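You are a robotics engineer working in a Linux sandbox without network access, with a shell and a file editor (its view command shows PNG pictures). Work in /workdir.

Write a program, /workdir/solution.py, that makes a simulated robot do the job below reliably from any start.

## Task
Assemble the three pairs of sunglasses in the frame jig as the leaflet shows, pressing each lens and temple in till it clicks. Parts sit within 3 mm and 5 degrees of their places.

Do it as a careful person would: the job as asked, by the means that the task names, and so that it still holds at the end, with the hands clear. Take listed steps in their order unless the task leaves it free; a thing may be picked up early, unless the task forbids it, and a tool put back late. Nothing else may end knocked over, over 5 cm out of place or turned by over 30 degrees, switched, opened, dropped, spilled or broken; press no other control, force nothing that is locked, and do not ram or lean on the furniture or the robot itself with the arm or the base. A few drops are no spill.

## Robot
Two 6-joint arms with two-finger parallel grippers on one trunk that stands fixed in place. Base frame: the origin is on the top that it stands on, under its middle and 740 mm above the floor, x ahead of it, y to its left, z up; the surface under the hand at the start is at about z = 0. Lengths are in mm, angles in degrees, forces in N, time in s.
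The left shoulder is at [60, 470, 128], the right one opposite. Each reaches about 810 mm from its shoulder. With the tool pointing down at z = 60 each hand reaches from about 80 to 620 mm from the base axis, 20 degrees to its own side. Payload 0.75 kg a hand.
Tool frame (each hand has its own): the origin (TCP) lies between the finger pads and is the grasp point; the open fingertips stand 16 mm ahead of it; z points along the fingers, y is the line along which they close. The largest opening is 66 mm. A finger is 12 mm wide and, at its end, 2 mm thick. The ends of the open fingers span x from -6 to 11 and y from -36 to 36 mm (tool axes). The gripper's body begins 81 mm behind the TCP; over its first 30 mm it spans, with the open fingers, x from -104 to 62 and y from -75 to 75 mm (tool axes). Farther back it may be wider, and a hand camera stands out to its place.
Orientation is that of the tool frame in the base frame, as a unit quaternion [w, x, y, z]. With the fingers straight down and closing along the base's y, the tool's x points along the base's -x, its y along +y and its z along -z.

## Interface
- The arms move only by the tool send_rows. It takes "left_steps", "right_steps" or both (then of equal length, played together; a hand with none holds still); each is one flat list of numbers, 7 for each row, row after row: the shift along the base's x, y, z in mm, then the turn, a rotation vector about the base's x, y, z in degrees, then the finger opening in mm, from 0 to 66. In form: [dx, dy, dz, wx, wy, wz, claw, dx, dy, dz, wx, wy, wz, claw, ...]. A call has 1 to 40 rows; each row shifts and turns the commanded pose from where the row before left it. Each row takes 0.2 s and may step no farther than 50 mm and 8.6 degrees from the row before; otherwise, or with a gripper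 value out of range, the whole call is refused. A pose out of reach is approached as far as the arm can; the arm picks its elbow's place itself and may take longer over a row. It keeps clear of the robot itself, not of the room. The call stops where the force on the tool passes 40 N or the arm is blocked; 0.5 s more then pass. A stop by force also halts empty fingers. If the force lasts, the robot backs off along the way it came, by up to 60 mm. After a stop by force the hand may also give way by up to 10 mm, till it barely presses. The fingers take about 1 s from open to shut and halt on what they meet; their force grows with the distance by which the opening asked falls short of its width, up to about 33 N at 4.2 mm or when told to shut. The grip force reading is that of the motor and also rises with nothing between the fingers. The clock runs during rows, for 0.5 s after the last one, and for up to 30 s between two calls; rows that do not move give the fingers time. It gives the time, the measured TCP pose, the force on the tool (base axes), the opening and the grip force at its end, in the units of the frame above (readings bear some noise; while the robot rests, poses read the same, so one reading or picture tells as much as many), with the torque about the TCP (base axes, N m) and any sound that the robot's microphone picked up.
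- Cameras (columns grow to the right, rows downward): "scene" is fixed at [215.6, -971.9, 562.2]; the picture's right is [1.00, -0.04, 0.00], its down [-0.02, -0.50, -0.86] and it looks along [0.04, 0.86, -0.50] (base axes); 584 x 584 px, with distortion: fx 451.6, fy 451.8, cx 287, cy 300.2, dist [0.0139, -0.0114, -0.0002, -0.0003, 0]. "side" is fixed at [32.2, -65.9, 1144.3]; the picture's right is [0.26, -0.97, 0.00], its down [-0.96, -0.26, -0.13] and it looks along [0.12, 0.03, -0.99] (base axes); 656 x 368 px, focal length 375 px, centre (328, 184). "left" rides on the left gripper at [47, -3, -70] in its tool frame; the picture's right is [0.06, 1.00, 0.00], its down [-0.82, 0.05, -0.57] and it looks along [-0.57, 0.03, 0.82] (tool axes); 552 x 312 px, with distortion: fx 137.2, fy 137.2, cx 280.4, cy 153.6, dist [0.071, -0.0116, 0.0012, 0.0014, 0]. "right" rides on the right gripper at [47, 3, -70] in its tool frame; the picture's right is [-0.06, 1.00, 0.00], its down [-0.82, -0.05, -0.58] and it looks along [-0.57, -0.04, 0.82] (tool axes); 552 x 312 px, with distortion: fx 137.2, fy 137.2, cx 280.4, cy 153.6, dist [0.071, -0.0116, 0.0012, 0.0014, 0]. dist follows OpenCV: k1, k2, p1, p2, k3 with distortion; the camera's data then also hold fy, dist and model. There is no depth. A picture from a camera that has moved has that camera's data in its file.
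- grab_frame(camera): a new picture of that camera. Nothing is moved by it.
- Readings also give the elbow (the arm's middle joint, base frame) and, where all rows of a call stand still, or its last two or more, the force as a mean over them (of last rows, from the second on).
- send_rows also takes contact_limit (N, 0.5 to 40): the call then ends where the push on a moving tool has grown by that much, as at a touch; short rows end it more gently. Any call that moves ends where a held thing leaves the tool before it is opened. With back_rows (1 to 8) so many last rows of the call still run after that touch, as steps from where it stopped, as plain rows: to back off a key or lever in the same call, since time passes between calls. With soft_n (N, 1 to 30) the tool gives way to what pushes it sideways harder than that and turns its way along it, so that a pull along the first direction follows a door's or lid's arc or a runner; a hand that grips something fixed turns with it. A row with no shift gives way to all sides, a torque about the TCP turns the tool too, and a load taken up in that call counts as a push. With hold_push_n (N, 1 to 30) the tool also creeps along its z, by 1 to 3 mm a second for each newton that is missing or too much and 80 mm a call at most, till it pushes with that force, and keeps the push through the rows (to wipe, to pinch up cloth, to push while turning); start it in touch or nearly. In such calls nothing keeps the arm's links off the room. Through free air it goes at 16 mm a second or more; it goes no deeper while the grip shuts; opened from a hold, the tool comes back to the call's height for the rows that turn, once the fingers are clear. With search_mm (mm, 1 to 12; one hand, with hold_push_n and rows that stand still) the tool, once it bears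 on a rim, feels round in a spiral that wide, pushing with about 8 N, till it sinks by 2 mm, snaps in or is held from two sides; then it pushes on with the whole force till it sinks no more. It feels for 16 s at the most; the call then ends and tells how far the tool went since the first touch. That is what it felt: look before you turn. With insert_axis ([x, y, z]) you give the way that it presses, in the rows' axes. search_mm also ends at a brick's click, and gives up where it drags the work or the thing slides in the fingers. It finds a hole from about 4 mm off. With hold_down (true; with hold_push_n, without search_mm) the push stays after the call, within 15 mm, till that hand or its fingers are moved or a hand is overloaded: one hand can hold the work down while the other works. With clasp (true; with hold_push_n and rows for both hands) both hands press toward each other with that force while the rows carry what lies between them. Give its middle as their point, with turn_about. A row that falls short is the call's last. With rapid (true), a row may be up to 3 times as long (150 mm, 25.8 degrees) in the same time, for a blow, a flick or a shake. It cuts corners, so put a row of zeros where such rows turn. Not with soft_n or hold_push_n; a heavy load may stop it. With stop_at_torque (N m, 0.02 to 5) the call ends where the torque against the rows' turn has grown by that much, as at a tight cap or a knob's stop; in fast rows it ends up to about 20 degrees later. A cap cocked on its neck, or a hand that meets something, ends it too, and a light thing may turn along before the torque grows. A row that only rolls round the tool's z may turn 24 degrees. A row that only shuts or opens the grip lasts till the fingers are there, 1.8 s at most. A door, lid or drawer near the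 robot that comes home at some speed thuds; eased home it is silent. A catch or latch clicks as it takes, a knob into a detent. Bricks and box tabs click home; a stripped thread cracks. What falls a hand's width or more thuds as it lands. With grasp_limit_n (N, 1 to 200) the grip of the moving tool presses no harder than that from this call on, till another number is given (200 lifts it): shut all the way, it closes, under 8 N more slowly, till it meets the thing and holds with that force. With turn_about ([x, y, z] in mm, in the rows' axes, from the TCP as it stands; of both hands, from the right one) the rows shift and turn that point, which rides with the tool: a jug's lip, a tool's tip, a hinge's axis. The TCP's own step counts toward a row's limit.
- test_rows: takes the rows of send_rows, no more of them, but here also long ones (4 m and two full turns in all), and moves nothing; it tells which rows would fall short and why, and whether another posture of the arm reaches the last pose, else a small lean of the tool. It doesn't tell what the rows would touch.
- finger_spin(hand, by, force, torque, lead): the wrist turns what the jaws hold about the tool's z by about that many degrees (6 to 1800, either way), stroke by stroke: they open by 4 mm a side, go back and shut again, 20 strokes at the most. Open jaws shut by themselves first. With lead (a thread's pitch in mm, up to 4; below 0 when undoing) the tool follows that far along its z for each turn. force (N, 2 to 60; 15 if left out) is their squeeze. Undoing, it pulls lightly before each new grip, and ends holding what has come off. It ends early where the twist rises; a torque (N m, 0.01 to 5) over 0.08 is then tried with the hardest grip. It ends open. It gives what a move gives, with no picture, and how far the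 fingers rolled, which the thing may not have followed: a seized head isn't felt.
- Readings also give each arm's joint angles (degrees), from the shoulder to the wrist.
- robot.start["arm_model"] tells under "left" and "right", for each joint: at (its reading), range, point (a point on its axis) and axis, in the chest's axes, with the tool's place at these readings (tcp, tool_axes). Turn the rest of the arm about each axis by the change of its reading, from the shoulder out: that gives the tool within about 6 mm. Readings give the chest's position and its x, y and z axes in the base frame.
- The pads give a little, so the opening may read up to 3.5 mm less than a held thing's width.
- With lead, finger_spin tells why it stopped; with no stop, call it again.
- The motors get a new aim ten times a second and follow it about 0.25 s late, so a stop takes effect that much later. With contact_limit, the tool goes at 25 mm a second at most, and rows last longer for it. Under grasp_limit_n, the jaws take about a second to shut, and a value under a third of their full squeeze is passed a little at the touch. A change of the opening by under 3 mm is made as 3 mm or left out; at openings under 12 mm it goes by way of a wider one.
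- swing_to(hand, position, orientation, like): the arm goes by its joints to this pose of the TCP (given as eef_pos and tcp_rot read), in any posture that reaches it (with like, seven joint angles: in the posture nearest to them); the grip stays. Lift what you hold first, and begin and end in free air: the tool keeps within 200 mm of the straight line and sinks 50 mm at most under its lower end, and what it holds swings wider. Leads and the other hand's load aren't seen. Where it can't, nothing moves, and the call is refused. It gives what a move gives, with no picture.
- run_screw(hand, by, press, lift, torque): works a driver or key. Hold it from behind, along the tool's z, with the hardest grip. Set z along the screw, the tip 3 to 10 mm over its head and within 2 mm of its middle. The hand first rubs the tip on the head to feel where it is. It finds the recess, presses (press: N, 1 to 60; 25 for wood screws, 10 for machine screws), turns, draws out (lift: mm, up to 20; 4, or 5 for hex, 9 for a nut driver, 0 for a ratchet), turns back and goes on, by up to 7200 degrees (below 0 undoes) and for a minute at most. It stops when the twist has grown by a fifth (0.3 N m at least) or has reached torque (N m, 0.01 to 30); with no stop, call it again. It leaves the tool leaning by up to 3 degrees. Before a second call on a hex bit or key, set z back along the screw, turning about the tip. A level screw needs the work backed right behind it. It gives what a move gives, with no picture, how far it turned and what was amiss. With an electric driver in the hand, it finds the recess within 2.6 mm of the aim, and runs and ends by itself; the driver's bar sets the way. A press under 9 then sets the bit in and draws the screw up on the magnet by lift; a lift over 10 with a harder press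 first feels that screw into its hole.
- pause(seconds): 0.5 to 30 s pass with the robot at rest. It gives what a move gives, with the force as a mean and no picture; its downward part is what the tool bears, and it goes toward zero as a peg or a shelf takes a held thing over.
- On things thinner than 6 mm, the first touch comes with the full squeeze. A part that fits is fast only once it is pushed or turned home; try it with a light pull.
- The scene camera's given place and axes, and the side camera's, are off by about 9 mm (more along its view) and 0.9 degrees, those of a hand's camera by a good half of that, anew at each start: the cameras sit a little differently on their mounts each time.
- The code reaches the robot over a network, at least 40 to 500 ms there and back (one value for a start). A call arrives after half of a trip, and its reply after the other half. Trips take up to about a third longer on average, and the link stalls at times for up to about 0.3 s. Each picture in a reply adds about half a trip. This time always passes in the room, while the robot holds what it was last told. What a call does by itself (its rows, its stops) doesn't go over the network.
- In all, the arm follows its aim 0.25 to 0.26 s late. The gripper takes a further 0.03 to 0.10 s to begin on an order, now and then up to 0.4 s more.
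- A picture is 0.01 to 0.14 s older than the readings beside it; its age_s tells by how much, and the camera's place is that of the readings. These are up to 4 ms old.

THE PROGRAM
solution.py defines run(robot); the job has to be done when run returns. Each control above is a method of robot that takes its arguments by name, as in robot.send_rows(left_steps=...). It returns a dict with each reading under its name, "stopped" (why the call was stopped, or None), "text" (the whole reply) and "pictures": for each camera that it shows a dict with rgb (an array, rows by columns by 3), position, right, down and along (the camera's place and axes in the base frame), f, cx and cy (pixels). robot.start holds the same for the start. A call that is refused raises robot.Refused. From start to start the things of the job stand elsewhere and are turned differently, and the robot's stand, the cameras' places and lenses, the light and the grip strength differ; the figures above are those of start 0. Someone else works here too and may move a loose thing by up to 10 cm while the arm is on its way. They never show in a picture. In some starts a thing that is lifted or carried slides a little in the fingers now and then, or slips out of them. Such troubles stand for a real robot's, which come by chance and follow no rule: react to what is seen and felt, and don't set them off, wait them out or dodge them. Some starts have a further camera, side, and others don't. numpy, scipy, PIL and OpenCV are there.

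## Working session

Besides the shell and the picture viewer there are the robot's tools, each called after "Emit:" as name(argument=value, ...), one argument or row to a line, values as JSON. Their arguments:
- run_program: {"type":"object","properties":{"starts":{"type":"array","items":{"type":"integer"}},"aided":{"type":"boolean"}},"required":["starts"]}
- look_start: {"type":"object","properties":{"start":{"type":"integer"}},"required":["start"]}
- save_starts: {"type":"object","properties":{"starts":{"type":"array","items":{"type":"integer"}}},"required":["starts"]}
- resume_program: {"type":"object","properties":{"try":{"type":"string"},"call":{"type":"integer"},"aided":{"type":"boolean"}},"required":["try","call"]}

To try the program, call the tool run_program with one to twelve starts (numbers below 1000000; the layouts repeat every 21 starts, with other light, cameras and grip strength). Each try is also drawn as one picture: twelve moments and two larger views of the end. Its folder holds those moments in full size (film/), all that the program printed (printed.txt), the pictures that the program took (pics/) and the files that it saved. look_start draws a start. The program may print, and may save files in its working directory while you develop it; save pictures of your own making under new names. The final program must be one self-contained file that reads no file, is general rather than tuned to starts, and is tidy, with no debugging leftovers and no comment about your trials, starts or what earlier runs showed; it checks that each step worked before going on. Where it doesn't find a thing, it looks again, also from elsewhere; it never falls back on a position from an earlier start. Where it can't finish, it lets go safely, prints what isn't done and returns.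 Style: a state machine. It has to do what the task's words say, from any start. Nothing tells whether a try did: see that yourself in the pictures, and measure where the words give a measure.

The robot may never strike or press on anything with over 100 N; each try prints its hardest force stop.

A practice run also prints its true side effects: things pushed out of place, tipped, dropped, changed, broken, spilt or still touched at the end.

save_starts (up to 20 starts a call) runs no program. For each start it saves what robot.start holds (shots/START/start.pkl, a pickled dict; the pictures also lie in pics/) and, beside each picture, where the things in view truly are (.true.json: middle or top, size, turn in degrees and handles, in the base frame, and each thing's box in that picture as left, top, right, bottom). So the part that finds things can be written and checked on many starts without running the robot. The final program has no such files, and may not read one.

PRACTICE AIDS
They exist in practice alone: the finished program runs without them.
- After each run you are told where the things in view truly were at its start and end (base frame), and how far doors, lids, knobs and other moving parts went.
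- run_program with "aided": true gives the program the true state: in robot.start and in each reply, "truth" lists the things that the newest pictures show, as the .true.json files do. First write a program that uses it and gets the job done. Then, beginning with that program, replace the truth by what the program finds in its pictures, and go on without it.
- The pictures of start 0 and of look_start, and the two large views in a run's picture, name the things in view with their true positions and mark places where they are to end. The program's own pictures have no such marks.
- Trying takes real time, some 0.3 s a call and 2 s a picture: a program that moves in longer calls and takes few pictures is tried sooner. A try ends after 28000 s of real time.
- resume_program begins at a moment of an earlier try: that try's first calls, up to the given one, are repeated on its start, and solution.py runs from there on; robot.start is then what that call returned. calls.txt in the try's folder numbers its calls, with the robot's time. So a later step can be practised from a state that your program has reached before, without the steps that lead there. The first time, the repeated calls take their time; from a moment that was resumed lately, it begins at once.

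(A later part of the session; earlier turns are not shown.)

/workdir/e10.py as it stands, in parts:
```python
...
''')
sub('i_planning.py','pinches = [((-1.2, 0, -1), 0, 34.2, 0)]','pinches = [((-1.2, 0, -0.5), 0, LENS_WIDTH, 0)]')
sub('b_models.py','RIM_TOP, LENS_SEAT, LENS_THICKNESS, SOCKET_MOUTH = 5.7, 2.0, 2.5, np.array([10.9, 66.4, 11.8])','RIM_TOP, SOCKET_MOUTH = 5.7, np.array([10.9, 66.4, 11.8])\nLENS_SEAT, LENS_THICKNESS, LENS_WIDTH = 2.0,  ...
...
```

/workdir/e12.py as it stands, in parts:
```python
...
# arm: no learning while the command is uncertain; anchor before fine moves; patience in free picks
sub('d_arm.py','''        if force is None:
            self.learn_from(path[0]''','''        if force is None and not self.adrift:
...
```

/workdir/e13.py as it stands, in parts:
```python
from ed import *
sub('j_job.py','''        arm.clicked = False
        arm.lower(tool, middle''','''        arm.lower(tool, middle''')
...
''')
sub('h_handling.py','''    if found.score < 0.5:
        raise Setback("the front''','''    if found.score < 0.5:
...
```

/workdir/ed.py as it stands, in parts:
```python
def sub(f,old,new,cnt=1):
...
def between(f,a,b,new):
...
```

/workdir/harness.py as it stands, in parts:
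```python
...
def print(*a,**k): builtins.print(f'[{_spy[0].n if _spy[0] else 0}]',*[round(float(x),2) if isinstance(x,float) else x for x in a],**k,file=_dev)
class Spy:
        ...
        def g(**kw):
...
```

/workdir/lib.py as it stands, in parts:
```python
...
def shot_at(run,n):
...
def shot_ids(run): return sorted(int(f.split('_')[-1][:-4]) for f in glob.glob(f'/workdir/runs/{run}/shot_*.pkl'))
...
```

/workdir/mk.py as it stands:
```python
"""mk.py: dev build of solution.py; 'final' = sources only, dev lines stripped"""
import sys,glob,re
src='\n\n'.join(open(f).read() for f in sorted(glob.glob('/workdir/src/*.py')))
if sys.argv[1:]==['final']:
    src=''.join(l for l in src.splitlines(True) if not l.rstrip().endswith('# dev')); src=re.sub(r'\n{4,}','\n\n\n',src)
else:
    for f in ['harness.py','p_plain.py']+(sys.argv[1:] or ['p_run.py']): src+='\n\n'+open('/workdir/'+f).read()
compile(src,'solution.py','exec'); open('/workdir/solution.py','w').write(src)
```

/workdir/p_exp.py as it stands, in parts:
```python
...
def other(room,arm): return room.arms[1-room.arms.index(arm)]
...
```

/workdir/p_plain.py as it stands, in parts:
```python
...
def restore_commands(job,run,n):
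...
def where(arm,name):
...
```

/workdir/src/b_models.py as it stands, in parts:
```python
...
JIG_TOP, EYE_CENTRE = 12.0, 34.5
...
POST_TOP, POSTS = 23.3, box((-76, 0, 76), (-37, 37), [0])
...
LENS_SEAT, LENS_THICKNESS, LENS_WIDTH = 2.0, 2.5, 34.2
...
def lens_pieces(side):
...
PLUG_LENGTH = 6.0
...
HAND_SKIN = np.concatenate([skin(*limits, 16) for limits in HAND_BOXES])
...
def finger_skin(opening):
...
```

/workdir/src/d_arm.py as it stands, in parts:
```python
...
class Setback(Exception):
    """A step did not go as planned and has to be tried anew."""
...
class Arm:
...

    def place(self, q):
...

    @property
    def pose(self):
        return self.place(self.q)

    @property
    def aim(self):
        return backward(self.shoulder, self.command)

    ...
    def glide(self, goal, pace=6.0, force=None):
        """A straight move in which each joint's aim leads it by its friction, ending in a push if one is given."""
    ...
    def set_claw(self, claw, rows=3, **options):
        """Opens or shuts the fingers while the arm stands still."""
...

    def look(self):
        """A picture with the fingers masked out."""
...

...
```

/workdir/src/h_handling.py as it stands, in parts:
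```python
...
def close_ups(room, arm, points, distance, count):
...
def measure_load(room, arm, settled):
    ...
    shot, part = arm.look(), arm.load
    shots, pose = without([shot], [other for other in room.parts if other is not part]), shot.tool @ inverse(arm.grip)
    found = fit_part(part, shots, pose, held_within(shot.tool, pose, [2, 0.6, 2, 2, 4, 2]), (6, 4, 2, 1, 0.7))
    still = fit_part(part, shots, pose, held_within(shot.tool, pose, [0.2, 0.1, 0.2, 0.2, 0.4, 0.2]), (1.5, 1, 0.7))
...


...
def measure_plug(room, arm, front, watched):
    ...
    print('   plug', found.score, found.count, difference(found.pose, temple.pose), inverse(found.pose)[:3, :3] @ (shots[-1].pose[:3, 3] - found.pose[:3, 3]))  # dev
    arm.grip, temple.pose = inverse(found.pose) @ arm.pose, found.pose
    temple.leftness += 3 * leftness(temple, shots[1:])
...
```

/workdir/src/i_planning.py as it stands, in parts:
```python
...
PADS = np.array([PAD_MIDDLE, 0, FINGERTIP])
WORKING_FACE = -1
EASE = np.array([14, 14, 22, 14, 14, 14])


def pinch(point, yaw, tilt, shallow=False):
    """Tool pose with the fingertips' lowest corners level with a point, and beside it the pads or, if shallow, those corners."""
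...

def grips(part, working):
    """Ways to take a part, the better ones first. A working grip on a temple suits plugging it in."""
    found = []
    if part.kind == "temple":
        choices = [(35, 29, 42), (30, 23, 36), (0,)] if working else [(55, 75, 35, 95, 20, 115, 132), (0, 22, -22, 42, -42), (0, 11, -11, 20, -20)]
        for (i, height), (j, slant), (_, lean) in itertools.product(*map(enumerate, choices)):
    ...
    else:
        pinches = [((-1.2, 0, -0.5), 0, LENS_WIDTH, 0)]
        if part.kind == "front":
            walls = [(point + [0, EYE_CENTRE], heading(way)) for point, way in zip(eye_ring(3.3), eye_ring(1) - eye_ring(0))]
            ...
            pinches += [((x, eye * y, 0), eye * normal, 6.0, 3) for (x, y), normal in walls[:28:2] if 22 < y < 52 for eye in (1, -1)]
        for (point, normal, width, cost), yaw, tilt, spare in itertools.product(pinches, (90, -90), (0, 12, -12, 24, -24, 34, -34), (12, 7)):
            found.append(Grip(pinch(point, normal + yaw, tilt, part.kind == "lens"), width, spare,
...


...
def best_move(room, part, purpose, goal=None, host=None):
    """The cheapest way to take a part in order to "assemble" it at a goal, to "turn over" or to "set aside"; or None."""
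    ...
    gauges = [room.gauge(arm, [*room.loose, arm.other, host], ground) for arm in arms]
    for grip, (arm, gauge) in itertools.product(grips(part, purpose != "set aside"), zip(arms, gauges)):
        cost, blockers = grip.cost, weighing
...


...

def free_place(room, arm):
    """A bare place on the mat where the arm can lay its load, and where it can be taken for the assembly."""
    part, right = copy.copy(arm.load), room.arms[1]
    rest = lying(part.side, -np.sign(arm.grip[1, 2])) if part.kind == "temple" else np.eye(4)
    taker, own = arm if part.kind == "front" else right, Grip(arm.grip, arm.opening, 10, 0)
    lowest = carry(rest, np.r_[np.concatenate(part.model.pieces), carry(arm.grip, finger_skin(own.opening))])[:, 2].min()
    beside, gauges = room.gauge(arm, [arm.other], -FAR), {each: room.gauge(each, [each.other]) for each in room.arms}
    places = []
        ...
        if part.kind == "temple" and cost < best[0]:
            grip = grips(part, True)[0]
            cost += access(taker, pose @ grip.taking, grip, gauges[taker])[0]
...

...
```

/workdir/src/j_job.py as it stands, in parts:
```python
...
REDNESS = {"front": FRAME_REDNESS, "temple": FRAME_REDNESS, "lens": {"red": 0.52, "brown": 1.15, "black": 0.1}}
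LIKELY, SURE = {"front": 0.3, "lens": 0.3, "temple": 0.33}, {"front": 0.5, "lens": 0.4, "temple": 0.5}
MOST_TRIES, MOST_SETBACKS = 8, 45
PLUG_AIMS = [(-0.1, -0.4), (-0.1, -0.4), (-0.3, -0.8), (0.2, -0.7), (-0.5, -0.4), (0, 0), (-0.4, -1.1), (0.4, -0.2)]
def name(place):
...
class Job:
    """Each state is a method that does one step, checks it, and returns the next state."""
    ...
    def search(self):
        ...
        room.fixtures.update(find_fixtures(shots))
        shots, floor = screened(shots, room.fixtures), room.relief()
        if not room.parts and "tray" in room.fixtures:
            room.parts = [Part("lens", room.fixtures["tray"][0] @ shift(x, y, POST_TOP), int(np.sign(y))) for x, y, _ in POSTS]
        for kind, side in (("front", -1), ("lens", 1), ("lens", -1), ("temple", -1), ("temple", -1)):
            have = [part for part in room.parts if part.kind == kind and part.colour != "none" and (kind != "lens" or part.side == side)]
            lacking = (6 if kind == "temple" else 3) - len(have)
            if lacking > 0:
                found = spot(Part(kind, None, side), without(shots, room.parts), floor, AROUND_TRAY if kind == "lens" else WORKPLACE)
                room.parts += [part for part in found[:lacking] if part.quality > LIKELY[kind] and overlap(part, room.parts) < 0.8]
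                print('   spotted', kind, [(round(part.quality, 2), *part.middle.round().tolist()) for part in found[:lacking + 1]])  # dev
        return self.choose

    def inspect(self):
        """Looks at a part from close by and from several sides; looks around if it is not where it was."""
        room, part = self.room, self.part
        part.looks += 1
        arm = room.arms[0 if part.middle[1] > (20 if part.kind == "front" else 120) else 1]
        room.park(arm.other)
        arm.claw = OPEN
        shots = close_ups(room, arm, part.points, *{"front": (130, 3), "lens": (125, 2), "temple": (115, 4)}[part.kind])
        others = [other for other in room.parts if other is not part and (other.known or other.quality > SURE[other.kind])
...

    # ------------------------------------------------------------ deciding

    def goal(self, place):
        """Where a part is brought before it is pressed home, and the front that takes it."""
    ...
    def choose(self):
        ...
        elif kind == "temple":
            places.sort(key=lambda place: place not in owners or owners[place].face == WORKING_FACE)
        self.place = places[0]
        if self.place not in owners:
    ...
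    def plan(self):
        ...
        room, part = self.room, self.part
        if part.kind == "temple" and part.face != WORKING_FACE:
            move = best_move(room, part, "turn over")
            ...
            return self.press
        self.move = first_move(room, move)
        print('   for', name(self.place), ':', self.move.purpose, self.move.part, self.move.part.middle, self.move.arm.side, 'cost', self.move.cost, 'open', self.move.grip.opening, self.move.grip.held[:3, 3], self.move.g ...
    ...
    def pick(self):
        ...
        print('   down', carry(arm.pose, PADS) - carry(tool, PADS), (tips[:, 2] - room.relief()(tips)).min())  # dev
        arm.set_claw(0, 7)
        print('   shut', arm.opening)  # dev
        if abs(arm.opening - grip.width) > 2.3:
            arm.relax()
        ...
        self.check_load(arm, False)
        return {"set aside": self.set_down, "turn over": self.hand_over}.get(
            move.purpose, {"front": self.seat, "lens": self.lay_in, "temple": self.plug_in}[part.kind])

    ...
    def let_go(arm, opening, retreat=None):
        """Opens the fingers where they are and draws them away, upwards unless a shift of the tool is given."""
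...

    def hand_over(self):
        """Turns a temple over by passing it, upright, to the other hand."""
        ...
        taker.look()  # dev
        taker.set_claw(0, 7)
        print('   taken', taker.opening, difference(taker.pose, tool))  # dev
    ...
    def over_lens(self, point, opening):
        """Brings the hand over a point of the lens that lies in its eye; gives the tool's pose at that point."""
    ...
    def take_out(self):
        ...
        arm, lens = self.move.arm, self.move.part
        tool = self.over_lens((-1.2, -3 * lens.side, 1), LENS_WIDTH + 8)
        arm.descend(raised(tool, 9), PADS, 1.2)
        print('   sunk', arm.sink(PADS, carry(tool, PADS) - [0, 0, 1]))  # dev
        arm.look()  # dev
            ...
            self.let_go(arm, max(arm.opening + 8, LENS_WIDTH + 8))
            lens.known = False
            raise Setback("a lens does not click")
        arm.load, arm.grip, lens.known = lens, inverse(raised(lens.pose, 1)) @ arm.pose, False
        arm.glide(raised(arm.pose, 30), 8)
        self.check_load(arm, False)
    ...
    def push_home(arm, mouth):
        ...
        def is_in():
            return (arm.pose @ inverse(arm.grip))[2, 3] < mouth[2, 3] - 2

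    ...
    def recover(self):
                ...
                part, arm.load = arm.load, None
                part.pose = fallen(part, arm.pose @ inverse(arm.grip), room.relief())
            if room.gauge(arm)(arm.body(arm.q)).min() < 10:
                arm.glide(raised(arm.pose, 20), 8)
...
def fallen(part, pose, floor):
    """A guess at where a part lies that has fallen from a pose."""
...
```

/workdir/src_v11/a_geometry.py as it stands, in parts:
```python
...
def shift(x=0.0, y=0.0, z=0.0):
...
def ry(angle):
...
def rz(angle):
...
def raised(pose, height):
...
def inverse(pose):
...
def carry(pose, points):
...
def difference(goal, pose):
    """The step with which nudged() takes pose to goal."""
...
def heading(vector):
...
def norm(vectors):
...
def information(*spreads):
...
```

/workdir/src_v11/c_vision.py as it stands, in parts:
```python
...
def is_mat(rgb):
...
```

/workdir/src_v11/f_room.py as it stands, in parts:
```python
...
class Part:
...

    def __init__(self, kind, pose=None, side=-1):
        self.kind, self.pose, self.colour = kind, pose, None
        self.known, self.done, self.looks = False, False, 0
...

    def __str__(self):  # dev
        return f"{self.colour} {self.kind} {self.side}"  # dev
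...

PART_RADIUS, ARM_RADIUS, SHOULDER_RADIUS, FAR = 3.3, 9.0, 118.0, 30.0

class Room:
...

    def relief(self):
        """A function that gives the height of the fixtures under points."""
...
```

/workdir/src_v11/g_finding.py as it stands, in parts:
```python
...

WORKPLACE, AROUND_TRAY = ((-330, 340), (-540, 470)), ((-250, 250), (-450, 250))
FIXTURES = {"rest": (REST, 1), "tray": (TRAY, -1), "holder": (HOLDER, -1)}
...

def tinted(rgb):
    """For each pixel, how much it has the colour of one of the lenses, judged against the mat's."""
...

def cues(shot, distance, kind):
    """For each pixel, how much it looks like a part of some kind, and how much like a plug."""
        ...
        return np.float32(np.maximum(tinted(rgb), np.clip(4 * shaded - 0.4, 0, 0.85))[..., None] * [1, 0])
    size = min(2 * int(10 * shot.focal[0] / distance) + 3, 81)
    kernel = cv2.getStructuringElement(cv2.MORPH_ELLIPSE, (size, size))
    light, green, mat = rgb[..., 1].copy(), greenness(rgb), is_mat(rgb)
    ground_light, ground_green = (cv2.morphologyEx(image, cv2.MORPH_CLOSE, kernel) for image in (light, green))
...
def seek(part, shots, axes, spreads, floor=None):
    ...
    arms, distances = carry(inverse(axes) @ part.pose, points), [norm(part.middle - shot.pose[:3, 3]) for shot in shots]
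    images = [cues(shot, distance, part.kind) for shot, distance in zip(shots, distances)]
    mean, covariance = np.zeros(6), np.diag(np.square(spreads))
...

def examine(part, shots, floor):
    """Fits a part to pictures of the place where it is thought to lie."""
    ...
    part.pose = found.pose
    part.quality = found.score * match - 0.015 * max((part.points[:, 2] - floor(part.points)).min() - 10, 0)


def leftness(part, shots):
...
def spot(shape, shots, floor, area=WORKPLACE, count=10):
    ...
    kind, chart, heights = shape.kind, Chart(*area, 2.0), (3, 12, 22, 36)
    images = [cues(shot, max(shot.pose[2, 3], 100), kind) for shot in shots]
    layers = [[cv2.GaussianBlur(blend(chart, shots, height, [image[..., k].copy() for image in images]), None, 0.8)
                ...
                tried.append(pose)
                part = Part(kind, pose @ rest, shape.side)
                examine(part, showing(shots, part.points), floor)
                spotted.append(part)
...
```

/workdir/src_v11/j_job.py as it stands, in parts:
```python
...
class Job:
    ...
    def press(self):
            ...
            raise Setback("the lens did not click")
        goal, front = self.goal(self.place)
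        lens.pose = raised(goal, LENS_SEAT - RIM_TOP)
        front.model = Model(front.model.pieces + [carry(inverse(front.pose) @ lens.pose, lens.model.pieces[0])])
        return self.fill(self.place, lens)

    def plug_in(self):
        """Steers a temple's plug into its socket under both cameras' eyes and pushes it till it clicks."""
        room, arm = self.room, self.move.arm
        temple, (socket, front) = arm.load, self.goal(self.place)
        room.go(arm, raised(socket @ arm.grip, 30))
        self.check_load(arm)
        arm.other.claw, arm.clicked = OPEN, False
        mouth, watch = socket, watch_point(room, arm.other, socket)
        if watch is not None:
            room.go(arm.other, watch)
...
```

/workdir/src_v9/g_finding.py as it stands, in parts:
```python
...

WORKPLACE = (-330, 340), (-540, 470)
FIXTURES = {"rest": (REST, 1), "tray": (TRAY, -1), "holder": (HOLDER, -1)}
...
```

View /workdir/v/a.png

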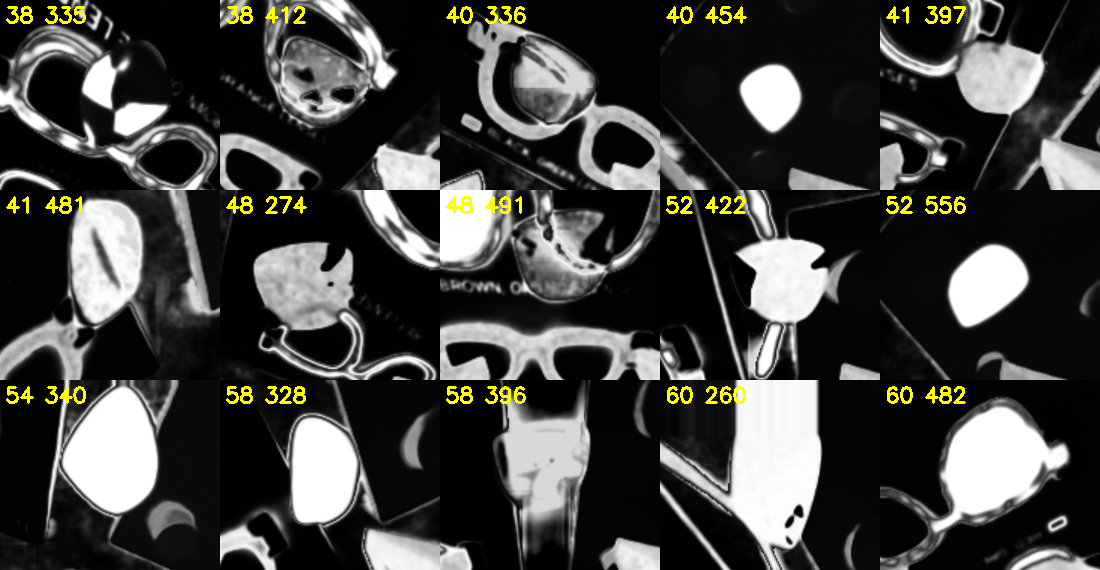

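```bash
cd /workdir && cat > t71.py <<'E'
from t69 import *
import multiprocessing as mp
def offline(c):
    job,part,room=c['job'],c['part'],c['job'].room; g=Job.inspect.__globals__
    for (kind,col,side),p in job.filled.items():
        if kind=='lens': F=job.filled['front',col,0]; F.model=Model(F.model.pieces+[p.model.pieces[0]+[0,side*EYE_CENTRE,LENS_SEAT]])
    g['close_ups']=lambda *a:c['shots']; room.park=lambda a:None; g['print']=lambda *a,**k:None
    for s in c['shots']: s.n=0
    job.part=part; t0=time.time()
    for k in range(2):
        job.inspect()
        if part.known or part not in room.parts: break
    arm=room.arms[1]; t=c['t']; P=carry(arm.mount,t['centre']); pts=carry(part.pose,np.concatenate(part.model.pieces)); mid=(pts.min(0)+pts.max(0))/2
    if part.kind=='lens':
        yaw=(heading(part.pose[:3,0])-heading(arm.mount[:3,0])-t['yaw']-90+180)%360-180; tilt=np.degrees(np.arccos(part.pose[2,2]))
        extra=f"yaw {yaw:5.0f} tilt {tilt:3.0f}/{t['tilt']} side {part.side} lft {part.leftness:.2f}"
    else: mid=part.middle; extra=f"yaw {heading(part.pose[:3,2]):.0f} face {part.face} true {t['yaw']} {t['tilt']}"
    return f"{c['run'][4:]} {c['n']} {c['nm'][:12]} looks {k+1} {'known' if part.known else 'open ' if part in room.parts else 'lost '} q {part.quality:.2f} err {(mid-P).round(1)} {extra} {time.time()-t0:.0f}s"
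if __name__=='__main__':
    C=cases(*sys.argv[1:])
    def f(i): return offline(C[i])
    with mp.Pool(6) as p:
        import builtins
        for r in p.map(f,range(len(C)),1): builtins.print(r)
E
nproc; python t71.py
```

```text
2
start38 335 orange left- looks 2 known q 0.38 err [-0.4  8.2 -0.4] yaw    -1 tilt  17/16 side 1 lft 2.00 11s
start38 412 green left-h looks 2 open  q 0.37 err [68.4 18.3  5.4] yaw    -4 tilt   9/0 side 1 lft 1.00 10s
start40 336 green left-h looks 2 open  q 0.29 err [ 3.5  1.6 -0.6] yaw    -0 tilt   0/0 side 1 lft 1.00 12s
start40 454 orange right looks 2 known q 0.58 err [-2.6  1.  20. ] yaw   -84 tilt  49/180 side -1 lft -2.00 2s
start41 397 grey right-h looks 1 known q 0.60 err [ 8.  -0.3  1.4] yaw    -1 tilt  14/12 side -1 lft -2.00 1s
start41 481 green right- looks 2 known q 0.52 err [9.5 0.2 0.7] yaw    -1 tilt  18/17 side -1 lft -2.00 7s
start48 274 grey left-ha looks 1 known q 0.50 err [  7.6 -10.8  -0.9] yaw   177 tilt  13/166 side 1 lft 2.00 5s
start48 491 green left-h looks 2 known q 0.32 err [10.7 -6.6 -1.3] yaw    -0 tilt   1/0 side 1 lft 2.00 11s
start52 422 grey right-h looks 1 known q 0.48 err [-0.6 -4.6  0. ] yaw     0 tilt  16/16 side -1 lft -2.00 1s
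start52 556 orange right looks 2 known q 0.82 err [-1.6 -3.2 -1. ] yaw     0 tilt   0/0 side -1 lft -2.00 2s
start54 340 orange left- looks 2 known q 0.64 err [ 6.   0.4 -1.7] yaw     0 tilt  15/15 side 1 lft 2.00 5s
start58 328 orange left- looks 1 known q 0.52 err [ 2.2  4.8 -0.5] yaw    -3 tilt  20/22 side 1 lft 2.00 5s
start58 396 green left-h looks 1 known q 0.40 err [ 2.4  3.9 -1.8] yaw    -1 tilt   6/6 side 1 lft 2.00 1s
start60 260 grey left-ha looks 2 known q 0.59 err [-4.  -2.2 -1.4] yaw   178 tilt   0/180 side 1 lft 2.00 3s
start60 482 orange left- looks 2 known q 0.37 err [-5.9  2.5  0.7] yaw   -23 tilt  18/0 side 1 lft 2.00 4s
```

```bash
cd /workdir && python - <<'E'
s=open('t71.py').read()
s=s.replace("P=carry(arm.mount,t['centre']);","B=jig_truth(c['run']); P=carry(B,t['centre']);").replace("heading(arm.mount[:3,0])","heading(B[:3,0])")
s=s.replace("lft {part.leftness:.2f}","lft {part.leftness:.2f} seen {leftness(part,without(screened(c['shots'],room.fixtures),[o for o in room.parts if o is not part and o.kind!='front'])):.2f}")
s=s.replace("mp.Pool(6)","mp.Pool(2)")
open('t71.py','w').write(s)
s=open('t69.py').read()
s=s.replace("if __name__","""def jig_truth(run):
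    F={}
    n=[int(re.match(r'.(\\d+)',l).group(1)) for l in open(f'runs/{run}/dev.txt') if 'DONE' in l and 'front' in l][2]
    for i in [i for i in shot_ids(run) if i>n-8][:14]:
        for t in shot_at(run,i).truth:
            if 'sunglass front' in t['name'] and t['centre'][2]==18 and abs(t['yaw']+90)<8: F[t['name'].split()[0]]=np.array(t['centre'])
    return inverse(shift(*(np.mean(list(F.values()),0)*[1,1,0]))@rz(heading(F['red']-F['black'])))
if __name__""")
open('t69.py','w').write(s)
E
cat > e14.py <<'E'
from ed import *
between('g_finding.py','def tinted(rgb):','def cues(','''def tinted(rgb, colour):
    """For each pixel, how much it has the tint of a pair's lenses, or of any pair's, judged against the mat's colour."""
    red, light, blue = np.moveaxis(np.log((rgb + 4) / (np.median(np.r_[rgb[is_mat(rgb)], [(50, 90, 60)]], axis=0) + 4)), -1, 0)
    red, blue = red - light, blue - light
    misfit = {"red": np.hypot((red - 0.47) / 0.15, (blue - 0.31) / 0.1) + np.maximum(light + 0.2, 0) / 0.15,
              "brown": np.maximum(0.9 - red + blue, 0) / 0.25 + np.maximum(red - 1.35, 0) / 0.15,
              "black": np.hypot((red - 1.66 * blue - 0.15) / 0.08, blue / 0.25) + np.maximum(light + 0.15, 0) / 0.15}
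    return np.exp(-0.5 * misfit.get(colour, np.min(list(misfit.values()), axis=0)) ** 2)


''')
between('g_finding.py','def cues(shot','    size = min(2 * int(10','''def disc(shot, distance, radius):
    """A kernel that covers a radius (mm) in a picture taken from some distance."""
    return cv2.getStructuringElement(cv2.MORPH_ELLIPSE, (2 * min(int(radius * shot.focal[0] / distance), 39) + 3,) * 2)


def cues(shot, distance, part):
    """For each pixel, how much it looks like a given part, and how much like a plug."""
    rgb = cv2.GaussianBlur(shot.rgb, None, 1.2 if part.kind == "lens" else 0.6)
    if part.kind == "lens":
        light = rgb[..., 1] * is_mat(rgb)
        shaded = (1 - light / (cv2.morphologyEx(light, cv2.MORPH_CLOSE, np.ones_like(disc(shot, distance, 26))) + 1)) * is_mat(rgb)
        like = np.float32(np.maximum(tinted(rgb, part.colour), np.clip(4 * shaded - 0.4, 0, 0.85) * (part.colour not in ("red", "brown"))))
        like = cv2.morphologyEx(cv2.GaussianBlur(like, None, 1), cv2.MORPH_OPEN, disc(shot, distance, 4))
        return np.dstack([like, 0 * like])
''')
between('g_finding.py','    size = min(2 * int(10','    light, green, mat','    kernel = disc(shot, distance, 10)\n')
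sub('g_finding.py','cues(shot, distance, part.kind)','cues(shot, distance, part)')
sub('g_finding.py','cues(shot, max(shot.pose[2, 3], 100), kind)','cues(shot, max(shot.pose[2, 3], 100), shape)')
sub('g_finding.py','''                part = Part(kind, pose @ rest, shape.side)
''','''                part = Part(kind, pose @ rest, shape.side, shape.colour)
''')
sub('f_room.py','''    def __init__(self, kind, pose=None, side=-1):
        self.kind, self.pose, self.colour = kind, pose, None''','''    def __init__(self, kind, pose=None, side=-1, colour=None):
        self.kind, self.pose, self.colour = kind, pose, colour''')
E
python e14.py; python t71.py
```

```text
start38 335 orange left- looks 1 known q 0.42 err [-0.8  2.2 -0.4] yaw    -1 tilt  17/16 side 1 lft 2.00 seen 0.10 1s
start38 412 green left-h looks 1 known q 0.43 err [-1.4  1.1  1.8] yaw    -0 tilt  10/0 side 1 lft 2.00 seen -0.02 0s
start40 336 green left-h looks 1 known q 0.46 err [-1.1  1.5  0. ] yaw    -1 tilt   0/0 side 1 lft 2.00 seen 0.05 0s
start40 454 orange right looks 2 known q 0.54 err [-9.6  0.7 19.3] yaw   -81 tilt  48/180 side -1 lft -2.00 seen -0.02 1s
start41 397 grey right-h looks 1 known q 0.64 err [-1.7  0.4  0.9] yaw    -1 tilt  14/12 side -1 lft -2.00 seen -0.12 0s
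start41 481 green right- looks 2 known q 0.55 err [-0.2  1.4  0.3] yaw    -1 tilt  18/17 side -1 lft -2.00 seen -0.09 1s
start48 274 grey left-ha looks 1 known q 0.52 err [-2.8 -2.3 -0.3] yaw   179 tilt  13/166 side 1 lft 2.00 seen -0.10 1s
start48 491 green left-h looks 1 known q 0.48 err [-0.4  0.3 -0.7] yaw     1 tilt   1/0 side 1 lft 2.00 seen 0.10 0s
start52 422 grey right-h looks 1 known q 0.53 err [-2.2 -0.3  0.3] yaw     1 tilt  17/16 side -1 lft -2.00 seen -0.16 0s
start52 556 orange right looks 2 known q 0.80 err [-2.9  0.7 -0.8] yaw     0 tilt   0/0 side -1 lft -2.00 seen -0.14 1s
start54 340 orange left- looks 2 known q 0.47 err [-3.1  2.7 -1.9] yaw   -36 tilt  17/15 side 1 lft 2.00 seen 0.03 1s
start58 328 orange left- looks 1 known q 0.58 err [-1.4  2.   0.8] yaw    -5 tilt  21/22 side 1 lft 2.00 seen 0.01 0s
start58 396 green left-h looks 1 known q 0.47 err [-1.2 -0.1 -0.5] yaw    -1 tilt   6/6 side 1 lft 2.00 seen 0.09 0s
start60 260 grey left-ha looks 2 known q 0.59 err [-1.1 -3.5  3.1] yaw  -179 tilt   9/180 side 1 lft 2.00 seen 0.01 1s
start60 482 orange left- looks 1 known q 0.45 err [-4.1  0.4  1.4] yaw    -6 tilt   6/0 side 1 lft 2.00 seen 0.07 0s
```

```bash
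cd /workdir && grep -h "   plug" runs/03[789]_*/dev.txt runs/045_*/dev.txt | awk '{printf "%.1f\n", int($3*10)/10}' | sort | uniq -c | tr '\n' ' '; python mk.py; ls runs/045_start54/snap_6* | tr '\n' ' '; echo /workdir/runs/045_start54/snap_652.pkl > snap.txt; ls $(cat snap.txt) || echo /workdir/runs/045_start54/$(ls runs/045_start54 | grep -E "snap_65" | head -1) > snap.txt; cat > hook.py <<'E'
def exp(state,job=job):
    restore_commands(job,'045_start54',690); arm=job.room.arms[1]
    arm.set_claw(0,10,grasp_limit_n=6); builtins.print(arm.opening,arm.reply['stopped'],arm.reply['right_force'],arm.reply['right_gripper_force'],where(arm,'grey right'))
    arm.adrift=True; arm.glide(raised(arm.pose,25),8); builtins.print(arm.opening,where(arm,'grey right'))
globals()['EXPERIMENT']=exp
E
```

```text
      1 0.6     281 0.9      17 1.0 runs/045_start54/snap_604.pkl runs/045_start54/snap_607.pkl runs/045_start54/snap_618.pkl runs/045_start54/snap_621.pkl runs/045_start54/snap_65.pkl runs/045_start54/snap_654.pkl runs/045_start54/snap_696.pkl ls: cannot access '/workdir/runs/045_start54/snap_652.pkl': No such file or directory
```

```bash
cd /workdir && echo /workdir/runs/045_start54/snap_654.pkl > snap.txt
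```

```text
(no output)
```

Emit:
resume_program(
  try="045_start54",
  call=690,
  aided=true,
)

```text
start 54: the program ran to its end; ended at 1125 s after 3 calls; force stops 4, the hardest at 42 N; side effects: none; picture: runs/046_start54/film.png
truly, at the start (base frame, mm): black sunglass front middle [336.0, 223.0, 12.0], turned -175.0 degrees; brown sunglass front middle [459.0, -67.0, 18.0], turned 54.0 degrees; red sunglass front middle [339.0, -4.0, 22.0], turned -79.0 degrees; green left-hand lens middle [430.0, -243.0, 25.0], turned -90.0 degrees; green right-hand lens middle [430.0, -317.0, 25.0], turned -90.0 degrees; orange left-hand lens middle [278.0, -243.0, 25.0], turned -90.0 degrees; orange right-hand lens middle [278.0, -317.0, 25.0], turned -90.0 degrees; grey left-hand lens middle [354.0, -243.0, 25.0], turned -90.0 degrees; grey right-hand lens middle [354.0, -317.0, 25.0], turned -90.0 degrees; black left-hand plug-in temple middle [393.0, -531.0, 4.0], turned -143.0 degrees; black right-hand plug-in temple middle [559.0, -460.0, 3.0], turned -67.0 degrees; brown left-hand plug-in temple middle [247.0, -463.0, 4.0], turned 144.0 degrees; brown right-hand plug-in temple middle [530.0, -334.0, 5.0], turned -61.0 degrees; red left-hand plug-in temple middle [229.0, -161.0, 14.0], turned 89.0 degrees; red right-hand plug-in temple middle [248.0, -382.0, 8.0], turned 118.0 degrees; spacer collar middle [415.0, 470.0, 8.0], turned -90.0 degrees
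truly, at the end (base frame, mm): black sunglass front middle [276.0, -79.0, 18.0], turned -90.0 degrees; brown sunglass front middle [355.0, -81.0, 18.0], turned -90.0 degrees; red sunglass front middle [435.0, -80.0, 18.0], turned -90.0 degrees; green left-hand lens middle [446.0, -231.0, 10.0], turned -92.0 degrees; green right-hand lens middle [444.0, -304.0, 10.0], turned -100.0 degrees; orange left-hand lens middle [316.0, -195.0, 10.0], turned -1.0 degrees; orange right-hand lens middle [260.0, -312.0, 2.0], turned -92.0 degrees; grey left-hand lens middle [434.0, -46.0, 15.0], turned -91.0 degrees; grey right-hand lens middle [274.0, -40.0, 18.0], turned -89.0 degrees; black left-hand plug-in temple middle [393.0, -531.0, 4.0], turned -143.0 degrees; black right-hand plug-in temple middle [559.0, -460.0, 3.0], turned -67.0 degrees; brown left-hand plug-in temple middle [247.0, -463.0, 4.0], turned 144.0 degrees; brown right-hand plug-in temple middle [530.0, -334.0, 5.0], turned -61.0 degrees; red left-hand plug-in temple middle [181.0, -238.0, 3.0], turned -142.0 degrees; red right-hand plug-in temple middle [249.0, -383.0, 3.0], turned 99.0 degrees; front rest middle [314.0, 127.0, 9.0], turned -80.0 degrees
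35.1 None [-2.8, -4.6, 5.7] 5.4 [([275.0, -41.0, 18.0], -89.0, 9)]
CRASH
```

```bash
cd /workdir && grep -vE "^  " runs/046_start54/dev.txt | cut -c1-200; rm snap.txt; cat > e15.py <<'E'
from ed import *
# --- finding
sub('g_finding.py','''def examine(part''','''def variants(part):
    """Other ways in which a lens or a temple may lie at about the same place."""
    if part.kind == "temple":
        return [Part("temple", part.pose @ rz(180), -part.side, part.colour)]
    level_pose = shift(*part.middle) @ rz(heading(part.pose[:3, 0]))
    return [Part("lens", level_pose @ rz(yaw), part.side, part.colour) for yaw in range(0, 360, 40) if part.kind == "lens"]


def examine(part''')
sub('f_room.py','''    def __str__(self):  # dev''','''    @property
    def upside_down(self):
        """Whether a part has to be turned over first; a lens then looks like one of the other hand."""
        return self.face != WORKING_FACE if self.kind == "temple" else self.leftness * self.side < 0

    def __str__(self):  # dev''')
sub('f_room.py','PART_RADIUS, ARM_RADIUS,','WORKING_FACE = -1\nPART_RADIUS, ARM_RADIUS,')
sub('i_planning.py','WORKING_FACE = -1\n','')
sub('f_room.py','''    def relief(self):''','''    def hiding(self, part):
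        """The parts whose pixels are left out when a part is looked at; a lens lies on a front, not under it."""
        return [other for other in self.parts if other is not part and (other.known or other.quality > SURE[other.kind])
                and (part.kind, other.kind) != ("lens", "front")]

    def relief(self):''')
between('j_job.py','LIKELY, SURE =','MOST_TRIES','')
sub('f_room.py','WORKING_FACE = -1\n','WORKING_FACE = -1\nLIKELY, SURE, CERTAIN = {"front": 0.3, "lens": 0.3, "temple": 0.33}, {"front": 0.5, "lens": 0.4, "temple": 0.5}, 0.72\n')
between('j_job.py','        if not room.parts and "tray"','    def inspect(self)','''        if not room.parts and "tray" in room.fixtures:
            room.parts = [Part("lens", room.fixtures["tray"][0] @ shift(x, y, POST_TOP), int(np.sign(y))) for x, y, _ in POSTS]
            for lens in room.parts:
                lens.leftness = lens.side
        if self.place is not None and self.place[0] == "lens":
            self.gather(Part("lens", None, self.place[2], self.place[1]), 1, shots)
        for kind, count in (("front", 3), ("temple", 6), ("temple", 6)):
            self.gather(Part(kind), count - sum(part.kind == kind and part.colour != "none" for part in room.parts), shots)
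        return self.choose

    def gather(self, shape, count, shots):
        """Takes note of so many more parts of a shape, as far as the pictures show them."""
        room = self.room
        if count > 0:
            found = spot(shape, without(shots, room.hiding(shape) if shape.kind == "lens" else room.parts), room.relief())
            print('   spotted', shape.kind, [(round(part.quality, 2), *part.middle.round().tolist()) for part in found[:count + 1]])  # dev
            room.parts += [part for part in found if part.quality > LIKELY[shape.kind] and overlap(part, room.parts) < 0.8][:count]

''')
sub('j_job.py','''        shots, floor = screened(shots, room.fixtures), room.relief()
''','''        shots = screened(shots, room.fixtures)
''')
sub('g_finding.py','WORKPLACE, AROUND_TRAY = ((-330, 340), (-540, 470)), ((-250, 250), (-450, 250))','WORKPLACE = (-330, 340), (-540, 470)')
between('j_job.py','        shots = close_ups(room, arm, part.points','    # ------------------------------------------------------------ deciding','''        astray = part.kind == "lens" and abs(part.leftness) < 0.5
        shots = close_ups(room, arm, part.points, *{"front": (130, 3), "lens": (125, 2 + 2 * astray), "temple": (115, 4)}[part.kind])
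        others, floor, before = room.hiding(part), room.relief(), part.middle
        shots, part.quality = without(screened(shots, room.fixtures), others), 0
        if shots:
            examine(part, shots, floor)
            print('   inspect', part, [shot.n for shot in shots], part.quality, part.middle, 'moved', norm(part.middle - before))  # dev
            if part.quality < SURE[part.kind]:
                area = [(middle - 170, middle + 170) for middle in part.middle[:2]]
                part.prefer([found for found in spot(part, shots, floor, area, 4) if overlap(found, others) < 0.8])
            if part.quality < CERTAIN and (astray or part.kind == "temple"):
                part.prefer([examine(variant, shots, floor) for variant in variants(part)])
        settled = norm(part.middle - before) < 25
        if part.quality > (SURE if part.looks < 2 else LIKELY)[part.kind] and (settled or part.looks > 2):
            part.known, part.redness = True, redness(part, shots)
            if astray or part.kind == "temple":
                part.leftness += leftness(part, shots)
            print('   known', part.redness, part.leftness, part.face)  # dev
        elif part.quality < LIKELY[part.kind] - 0.08 or part.looks > 2:
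            room.parts.remove(part)
        return self.choose

''')
sub('f_room.py','''    def __str__(self):  # dev''','''    def prefer(self, rivals):
        """Takes on the pose of a rival that suits the pictures clearly better."""
        best = max(rivals, key=lambda rival: rival.quality, default=self)
        if best.quality > max(self.quality + 0.05, LIKELY[self.kind]):
            self.pose, self.quality = best.pose, best.quality
            self.set_side(best.side)
            print('   instead', self.quality, self.middle)  # dev

    def __str__(self):  # dev''')
sub('g_finding.py','''(part.points[:, 2] - floor(part.points)).min() - 10, 0)
''','''(part.points[:, 2] - floor(part.points)).min() - 10, 0)
    return part
''')
sub('g_finding.py','''                part = Part(kind, pose @ rest, shape.side, shape.colour)
                examine(part, showing(shots, part.points), floor)
                spotted.append(part)''','''                part = Part(kind, pose @ rest, shape.side, shape.colour)
                spotted.append(examine(part, showing(shots, part.points), floor))''')
sub('g_finding.py','''    level_pose = shift(*part.middle) @ rz(heading(part.pose[:3, 0]))
    return [Part("lens", level_pose @ rz(yaw), part.side, part.colour) for yaw in range(0, 360, 40) if part.kind == "lens"]''','''    return [Part("lens", shift(*part.middle) @ rz(yaw), side, part.colour) for yaw in range(0, 360, 40) for side in (1, -1)]''')
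# --- deciding
sub('j_job.py','''            places.sort(key=lambda place: place not in owners or owners[place].face == WORKING_FACE)
        self.place = places[0]''','''            places.sort(key=lambda place: place not in owners or not owners[place].upside_down)
        self.place = min(places, key=lambda place: self.tries[place] // 4)''')
between('j_job.py','        if part.kind == "temple" and part.face != WORKING_FACE:','        self.move = first_move','''        goal, front = self.goal(self.place)
        in_eye = part.kind == "lens" and not part.upside_down and norm(difference(part.pose, goal) * [1, 1, 0, 0, 0, 0.4]) < 7
        if in_eye:
            part.pose = raised(goal, -1)
        move = best_move(room, part, "turn over") if part.upside_down else best_move(room, part, "assemble", goal, front)
        move = move or best_move(room, part, "set aside")
        self.tries[self.place] += 1
        if move is None:
            part.known = False
            raise Setback(f"{name(self.place)} cannot be gripped")
        if in_eye:
            self.move = move
            return self.press
''')
sub('j_job.py','MOST_TRIES, MOST_SETBACKS = 8, 45','MOST_TRIES, MOST_SETBACKS = 12, 45')
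# --- picking
sub('j_job.py','[other for other in room.parts if other is not part])\n        found = fit_part(part, shots, part.pose, information(1.5','room.hiding(part))\n        found = fit_part(part, shots, part.pose, information(1.5')
sub('j_job.py','''        arm.set_claw(0, 7)
        print('   shut', arm.opening)  # dev
        if abs(arm.opening - grip.width) > 2.3:''','''        arm.shut(SQUEEZE[part.kind])
        print('   shut', arm.opening)  # dev
        if abs(arm.opening - grip.width) > (3.5 if part.kind == "lens" else 2.3):''')
sub('j_job.py','''        arm.set_claw(0, 7)
        arm.look()  # dev''','''        arm.shut(SQUEEZE["lens"] / 2)
        arm.look()  # dev''')
sub('j_job.py','taker.set_claw(0, 7)','taker.shut(SQUEEZE["temple"])')
sub('j_job.py','MOST_TRIES, MOST_SETBACKS =','SQUEEZE = {"front": 200, "lens": 12, "temple": 200}\nMOST_TRIES, MOST_SETBACKS =')
sub('d_arm.py','''    def look(self):''','''    def shut(self, squeeze):
        self.set_claw(0, 10, grasp_limit_n=squeeze)

    def look(self):''')
sub('j_job.py','''        return {"set aside": self.set_down, "turn over": self.hand_over}.get(
            move.purpose, {"front": self.seat, "lens": self.lay_in, "temple": self.plug_in}[part.kind])''','''        if move.purpose == "assemble":
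            return {"front": self.seat, "lens": self.lay_in, "temple": self.plug_in}[part.kind]
        if move.purpose == "turn over":
            return self.hand_over if part.kind == "temple" else self.tip_over
        return self.set_down''')
sub('j_job.py','''    def hand_over(self):''','''    def tip_over(self):
        """Turns a lens over by tilting it beyond upright close over the mat and letting it go."""
        room, arm = self.room, self.move.arm
        lens, pose = arm.load, free_place(room, arm, arm.grip @ ry(TIPPED) @ inverse(arm.grip))
        room.go(arm, raised(pose @ arm.grip, 30))
        arm.glide(pose @ arm.grip)
        self.let_go(arm, arm.opening + 16)
        lens.pose, lens.leftness = fallen(lens, pose, room.relief()), 0.03 * lens.side
        return self.choose

    def hand_over(self):''')
sub('j_job.py','''        arm.load, arm.grip, lens.known = lens, inverse(raised(lens.pose, 1)) @ arm.pose, False
''','''        arm.load, arm.grip = lens, inverse(raised(lens.pose, 1)) @ arm.pose
''')
sub('j_job.py','''            lens.known = False
            raise Setback("a lens does not click")''','''            raise Setback("a lens does not click")''')
sub('j_job.py','''        tool = self.over_lens((-1.2, -3 * lens.side, 1), LENS_WIDTH + 8)
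''','''        tool = self.over_lens((-1.2, -3 * lens.side, 1), LENS_WIDTH + 8)
        lens.known, lens.leftness = False, 0.0
''')
sub('j_job.py','''                part.pose = fallen(part, arm.pose @ inverse(arm.grip), room.relief())
''','''                part.pose, part.leftness = fallen(part, arm.pose @ inverse(arm.grip), room.relief()), np.clip(part.leftness, -0.04, 0.04)
''')
sub('j_job.py','''            return (arm.pose @ inverse(arm.grip))[2, 3] < mouth[2, 3] - 2''','''            return 2 < mouth[2, 3] - (arm.pose @ inverse(arm.grip))[2, 3] < PLUG_LENGTH + 2.5''')
sub('h_handling.py','''    arm.grip, temple.pose = inverse(found.pose) @ arm.pose''','''    if found.score < 0.75:
        raise Setback("a temple does not sit in the fingers as it should")
    arm.grip, temple.pose = inverse(found.pose) @ arm.pose''')
# --- planning
between('i_planning.py','        pinches = [((-1.2, 0, -0.5)','        if part.kind == "front":','''        pinches = [lens_pinch(part.side, angle) for angle in ((0,) if purpose == "assemble" else (0, 90, 25, -25, 55, -55))]
''')
sub('i_planning.py','''def grips(part, working):
    """Ways to take a part, the better ones first. A working grip on a temple suits plugging it in."""
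    found = []''','''def lens_pinch(side, angle):
    """Middle, direction, width and cost of a grip across a lens."""
    outline = carry(rz(-angle), lens_pieces(side)[0])
    across = outline[np.abs(outline[:, 1]) < 6, 0]
    return carry(rz(angle), ((across.min() + across.max()) / 2, 0, -0.5)), angle, np.ptp(across), 2 * (angle != 0) + (angle % 90 != 0)


def grips(part, purpose):
    """Ways to take a part for a purpose, the better ones first."""
    found = []''')
sub('i_planning.py','(0,)] if working else [','(0,)] if purpose != "set aside" else [')
sub('i_planning.py','''        for (point, normal, width, cost), yaw, tilt, spare in itertools.product(pinches, (90, -90), (0, 12, -12, 24, -24, 34, -34), (12, 7)):''','''        tilts = (34, 28) if purpose == "turn over" else (0, 12, -12, 24, -24, 34, -34)
        for (point, normal, width, cost), yaw, tilt, spare in itertools.product(pinches, (90, -90), tilts, (12, 7)):''')
sub('i_planning.py','grips(part, purpose != "set aside")','grips(part, purpose)')
sub('i_planning.py','grips(part, True)[0]','grips(part, "assemble")[0]')
sub('i_planning.py','''def free_place(room, arm):
    """A bare place on the mat where the arm can lay its load, and where it can be taken for the assembly."""''','''def free_place(room, arm, tilt=np.eye(4)):
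    """A bare place on the mat where the arm can lay its load, tilted or not, and where it can be taken for the assembly."""''')
sub('i_planning.py','if part.kind == "temple" else np.eye(4)\n    taker','if part.kind == "temple" else tilt\n    taker')
sub('i_planning.py','''    lowest = carry(rest, np.r_[np.concatenate(part.model.pieces), carry(arm.grip, finger_skin(own.opening))])[:, 2].min()
''','''    lowest = min(carry(rest, np.r_[np.concatenate(part.model.pieces), carry(arm.grip, finger_skin(own.opening))])[:, 2].min(),
                 carry(rest @ arm.grip, HAND_SKIN)[:, 2].min() - 10)
''')
sub('i_planning.py','EASE =','TIPPED = -110.0\nEASE =')
E
python e15.py && python mk.py && python - <<'E'
from lib import *
for a in (0,90,25,-25,55,-55): print(a,lens_pinch(1,a))
L=Part('lens',np.eye(4),1)
for tilt in (34,-34):
  g=pinch((0,0,0),90,tilt,True)
  for T in (110,-110):
    rest=g@ry(T)@inverse(g); print(tilt,T,'tool z',(rest@g)[:3,2],'tool x',(rest@g)[:3,0],'normal',rest[:3,2],'low pick',carry(g,HAND_SKIN)[:,2].min().round(),'low',carry(rest@g,HAND_SKIN)[:,2].min().round(),carry(rest@g,finger_skin(44))[:,2].min().round(),carry(rest,L.spine).mean(0))
E
```

```text
[654] resume /workdir/runs/045_start54/snap_654.pkl 46.52
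[693]    >> t=1125.3 stopped in row 4 (right hand): the held thing left the tool; the commanded pose is now the measured one
[693] Traceback (most recent call last):
<run_path>.Setback: the right arm was stopped on its way

[693] cpu 0.8 t 1125.3
0 (array([-1.2,  0. , -0.5]), 0, np.float64(35.299970559232264), 0)
90 (array([ 0.  ,  0.44, -0.5 ]), 90, np.float64(46.05842731354937), 2)
25 (array([-0.11, -0.05, -0.5 ]), 25, np.float64(39.14441718087345), 3)
-25 (array([-0.81,  0.38, -0.5 ]), -25, np.float64(40.612965366121735), 3)
55 (array([ 1.2 ,  1.72, -0.5 ]), 55, np.float64(44.53631558031367), 3)
-55 (array([ 0.33, -0.47, -0.5 ]), -55, np.float64(46.32571474776837), 3)
34 110 tool z [-0.   -0.97 -0.24] tool x [-0.   -0.24  0.97] normal [ 0.    0.94 -0.34] low pick 37.0 low -61.0 -2.0 [ -0.25 -19.72  22.39]
34 -110 tool z [0.   0.59 0.81] tool x [ 0.    0.81 -0.59] normal [-0.   -0.94 -0.34] low pick 37.0 low -178.0 -64.0 [-0.25 13.4  27.3 ]
-34 110 tool z [-0.   -0.59  0.81] tool x [0.   0.81 0.59] normal [ 0.    0.94 -0.34] low pick 34.0 low -182.0 -68.0 [-0.25 -1.84 26.86]
-34 -110 tool z [ 0.    0.97 -0.24] tool x [-0.   -0.24 -0.97] normal [-0.   -0.94 -0.34] low pick 34.0 low -30.0 -3.0 [-0.25 23.71 12.03]
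```

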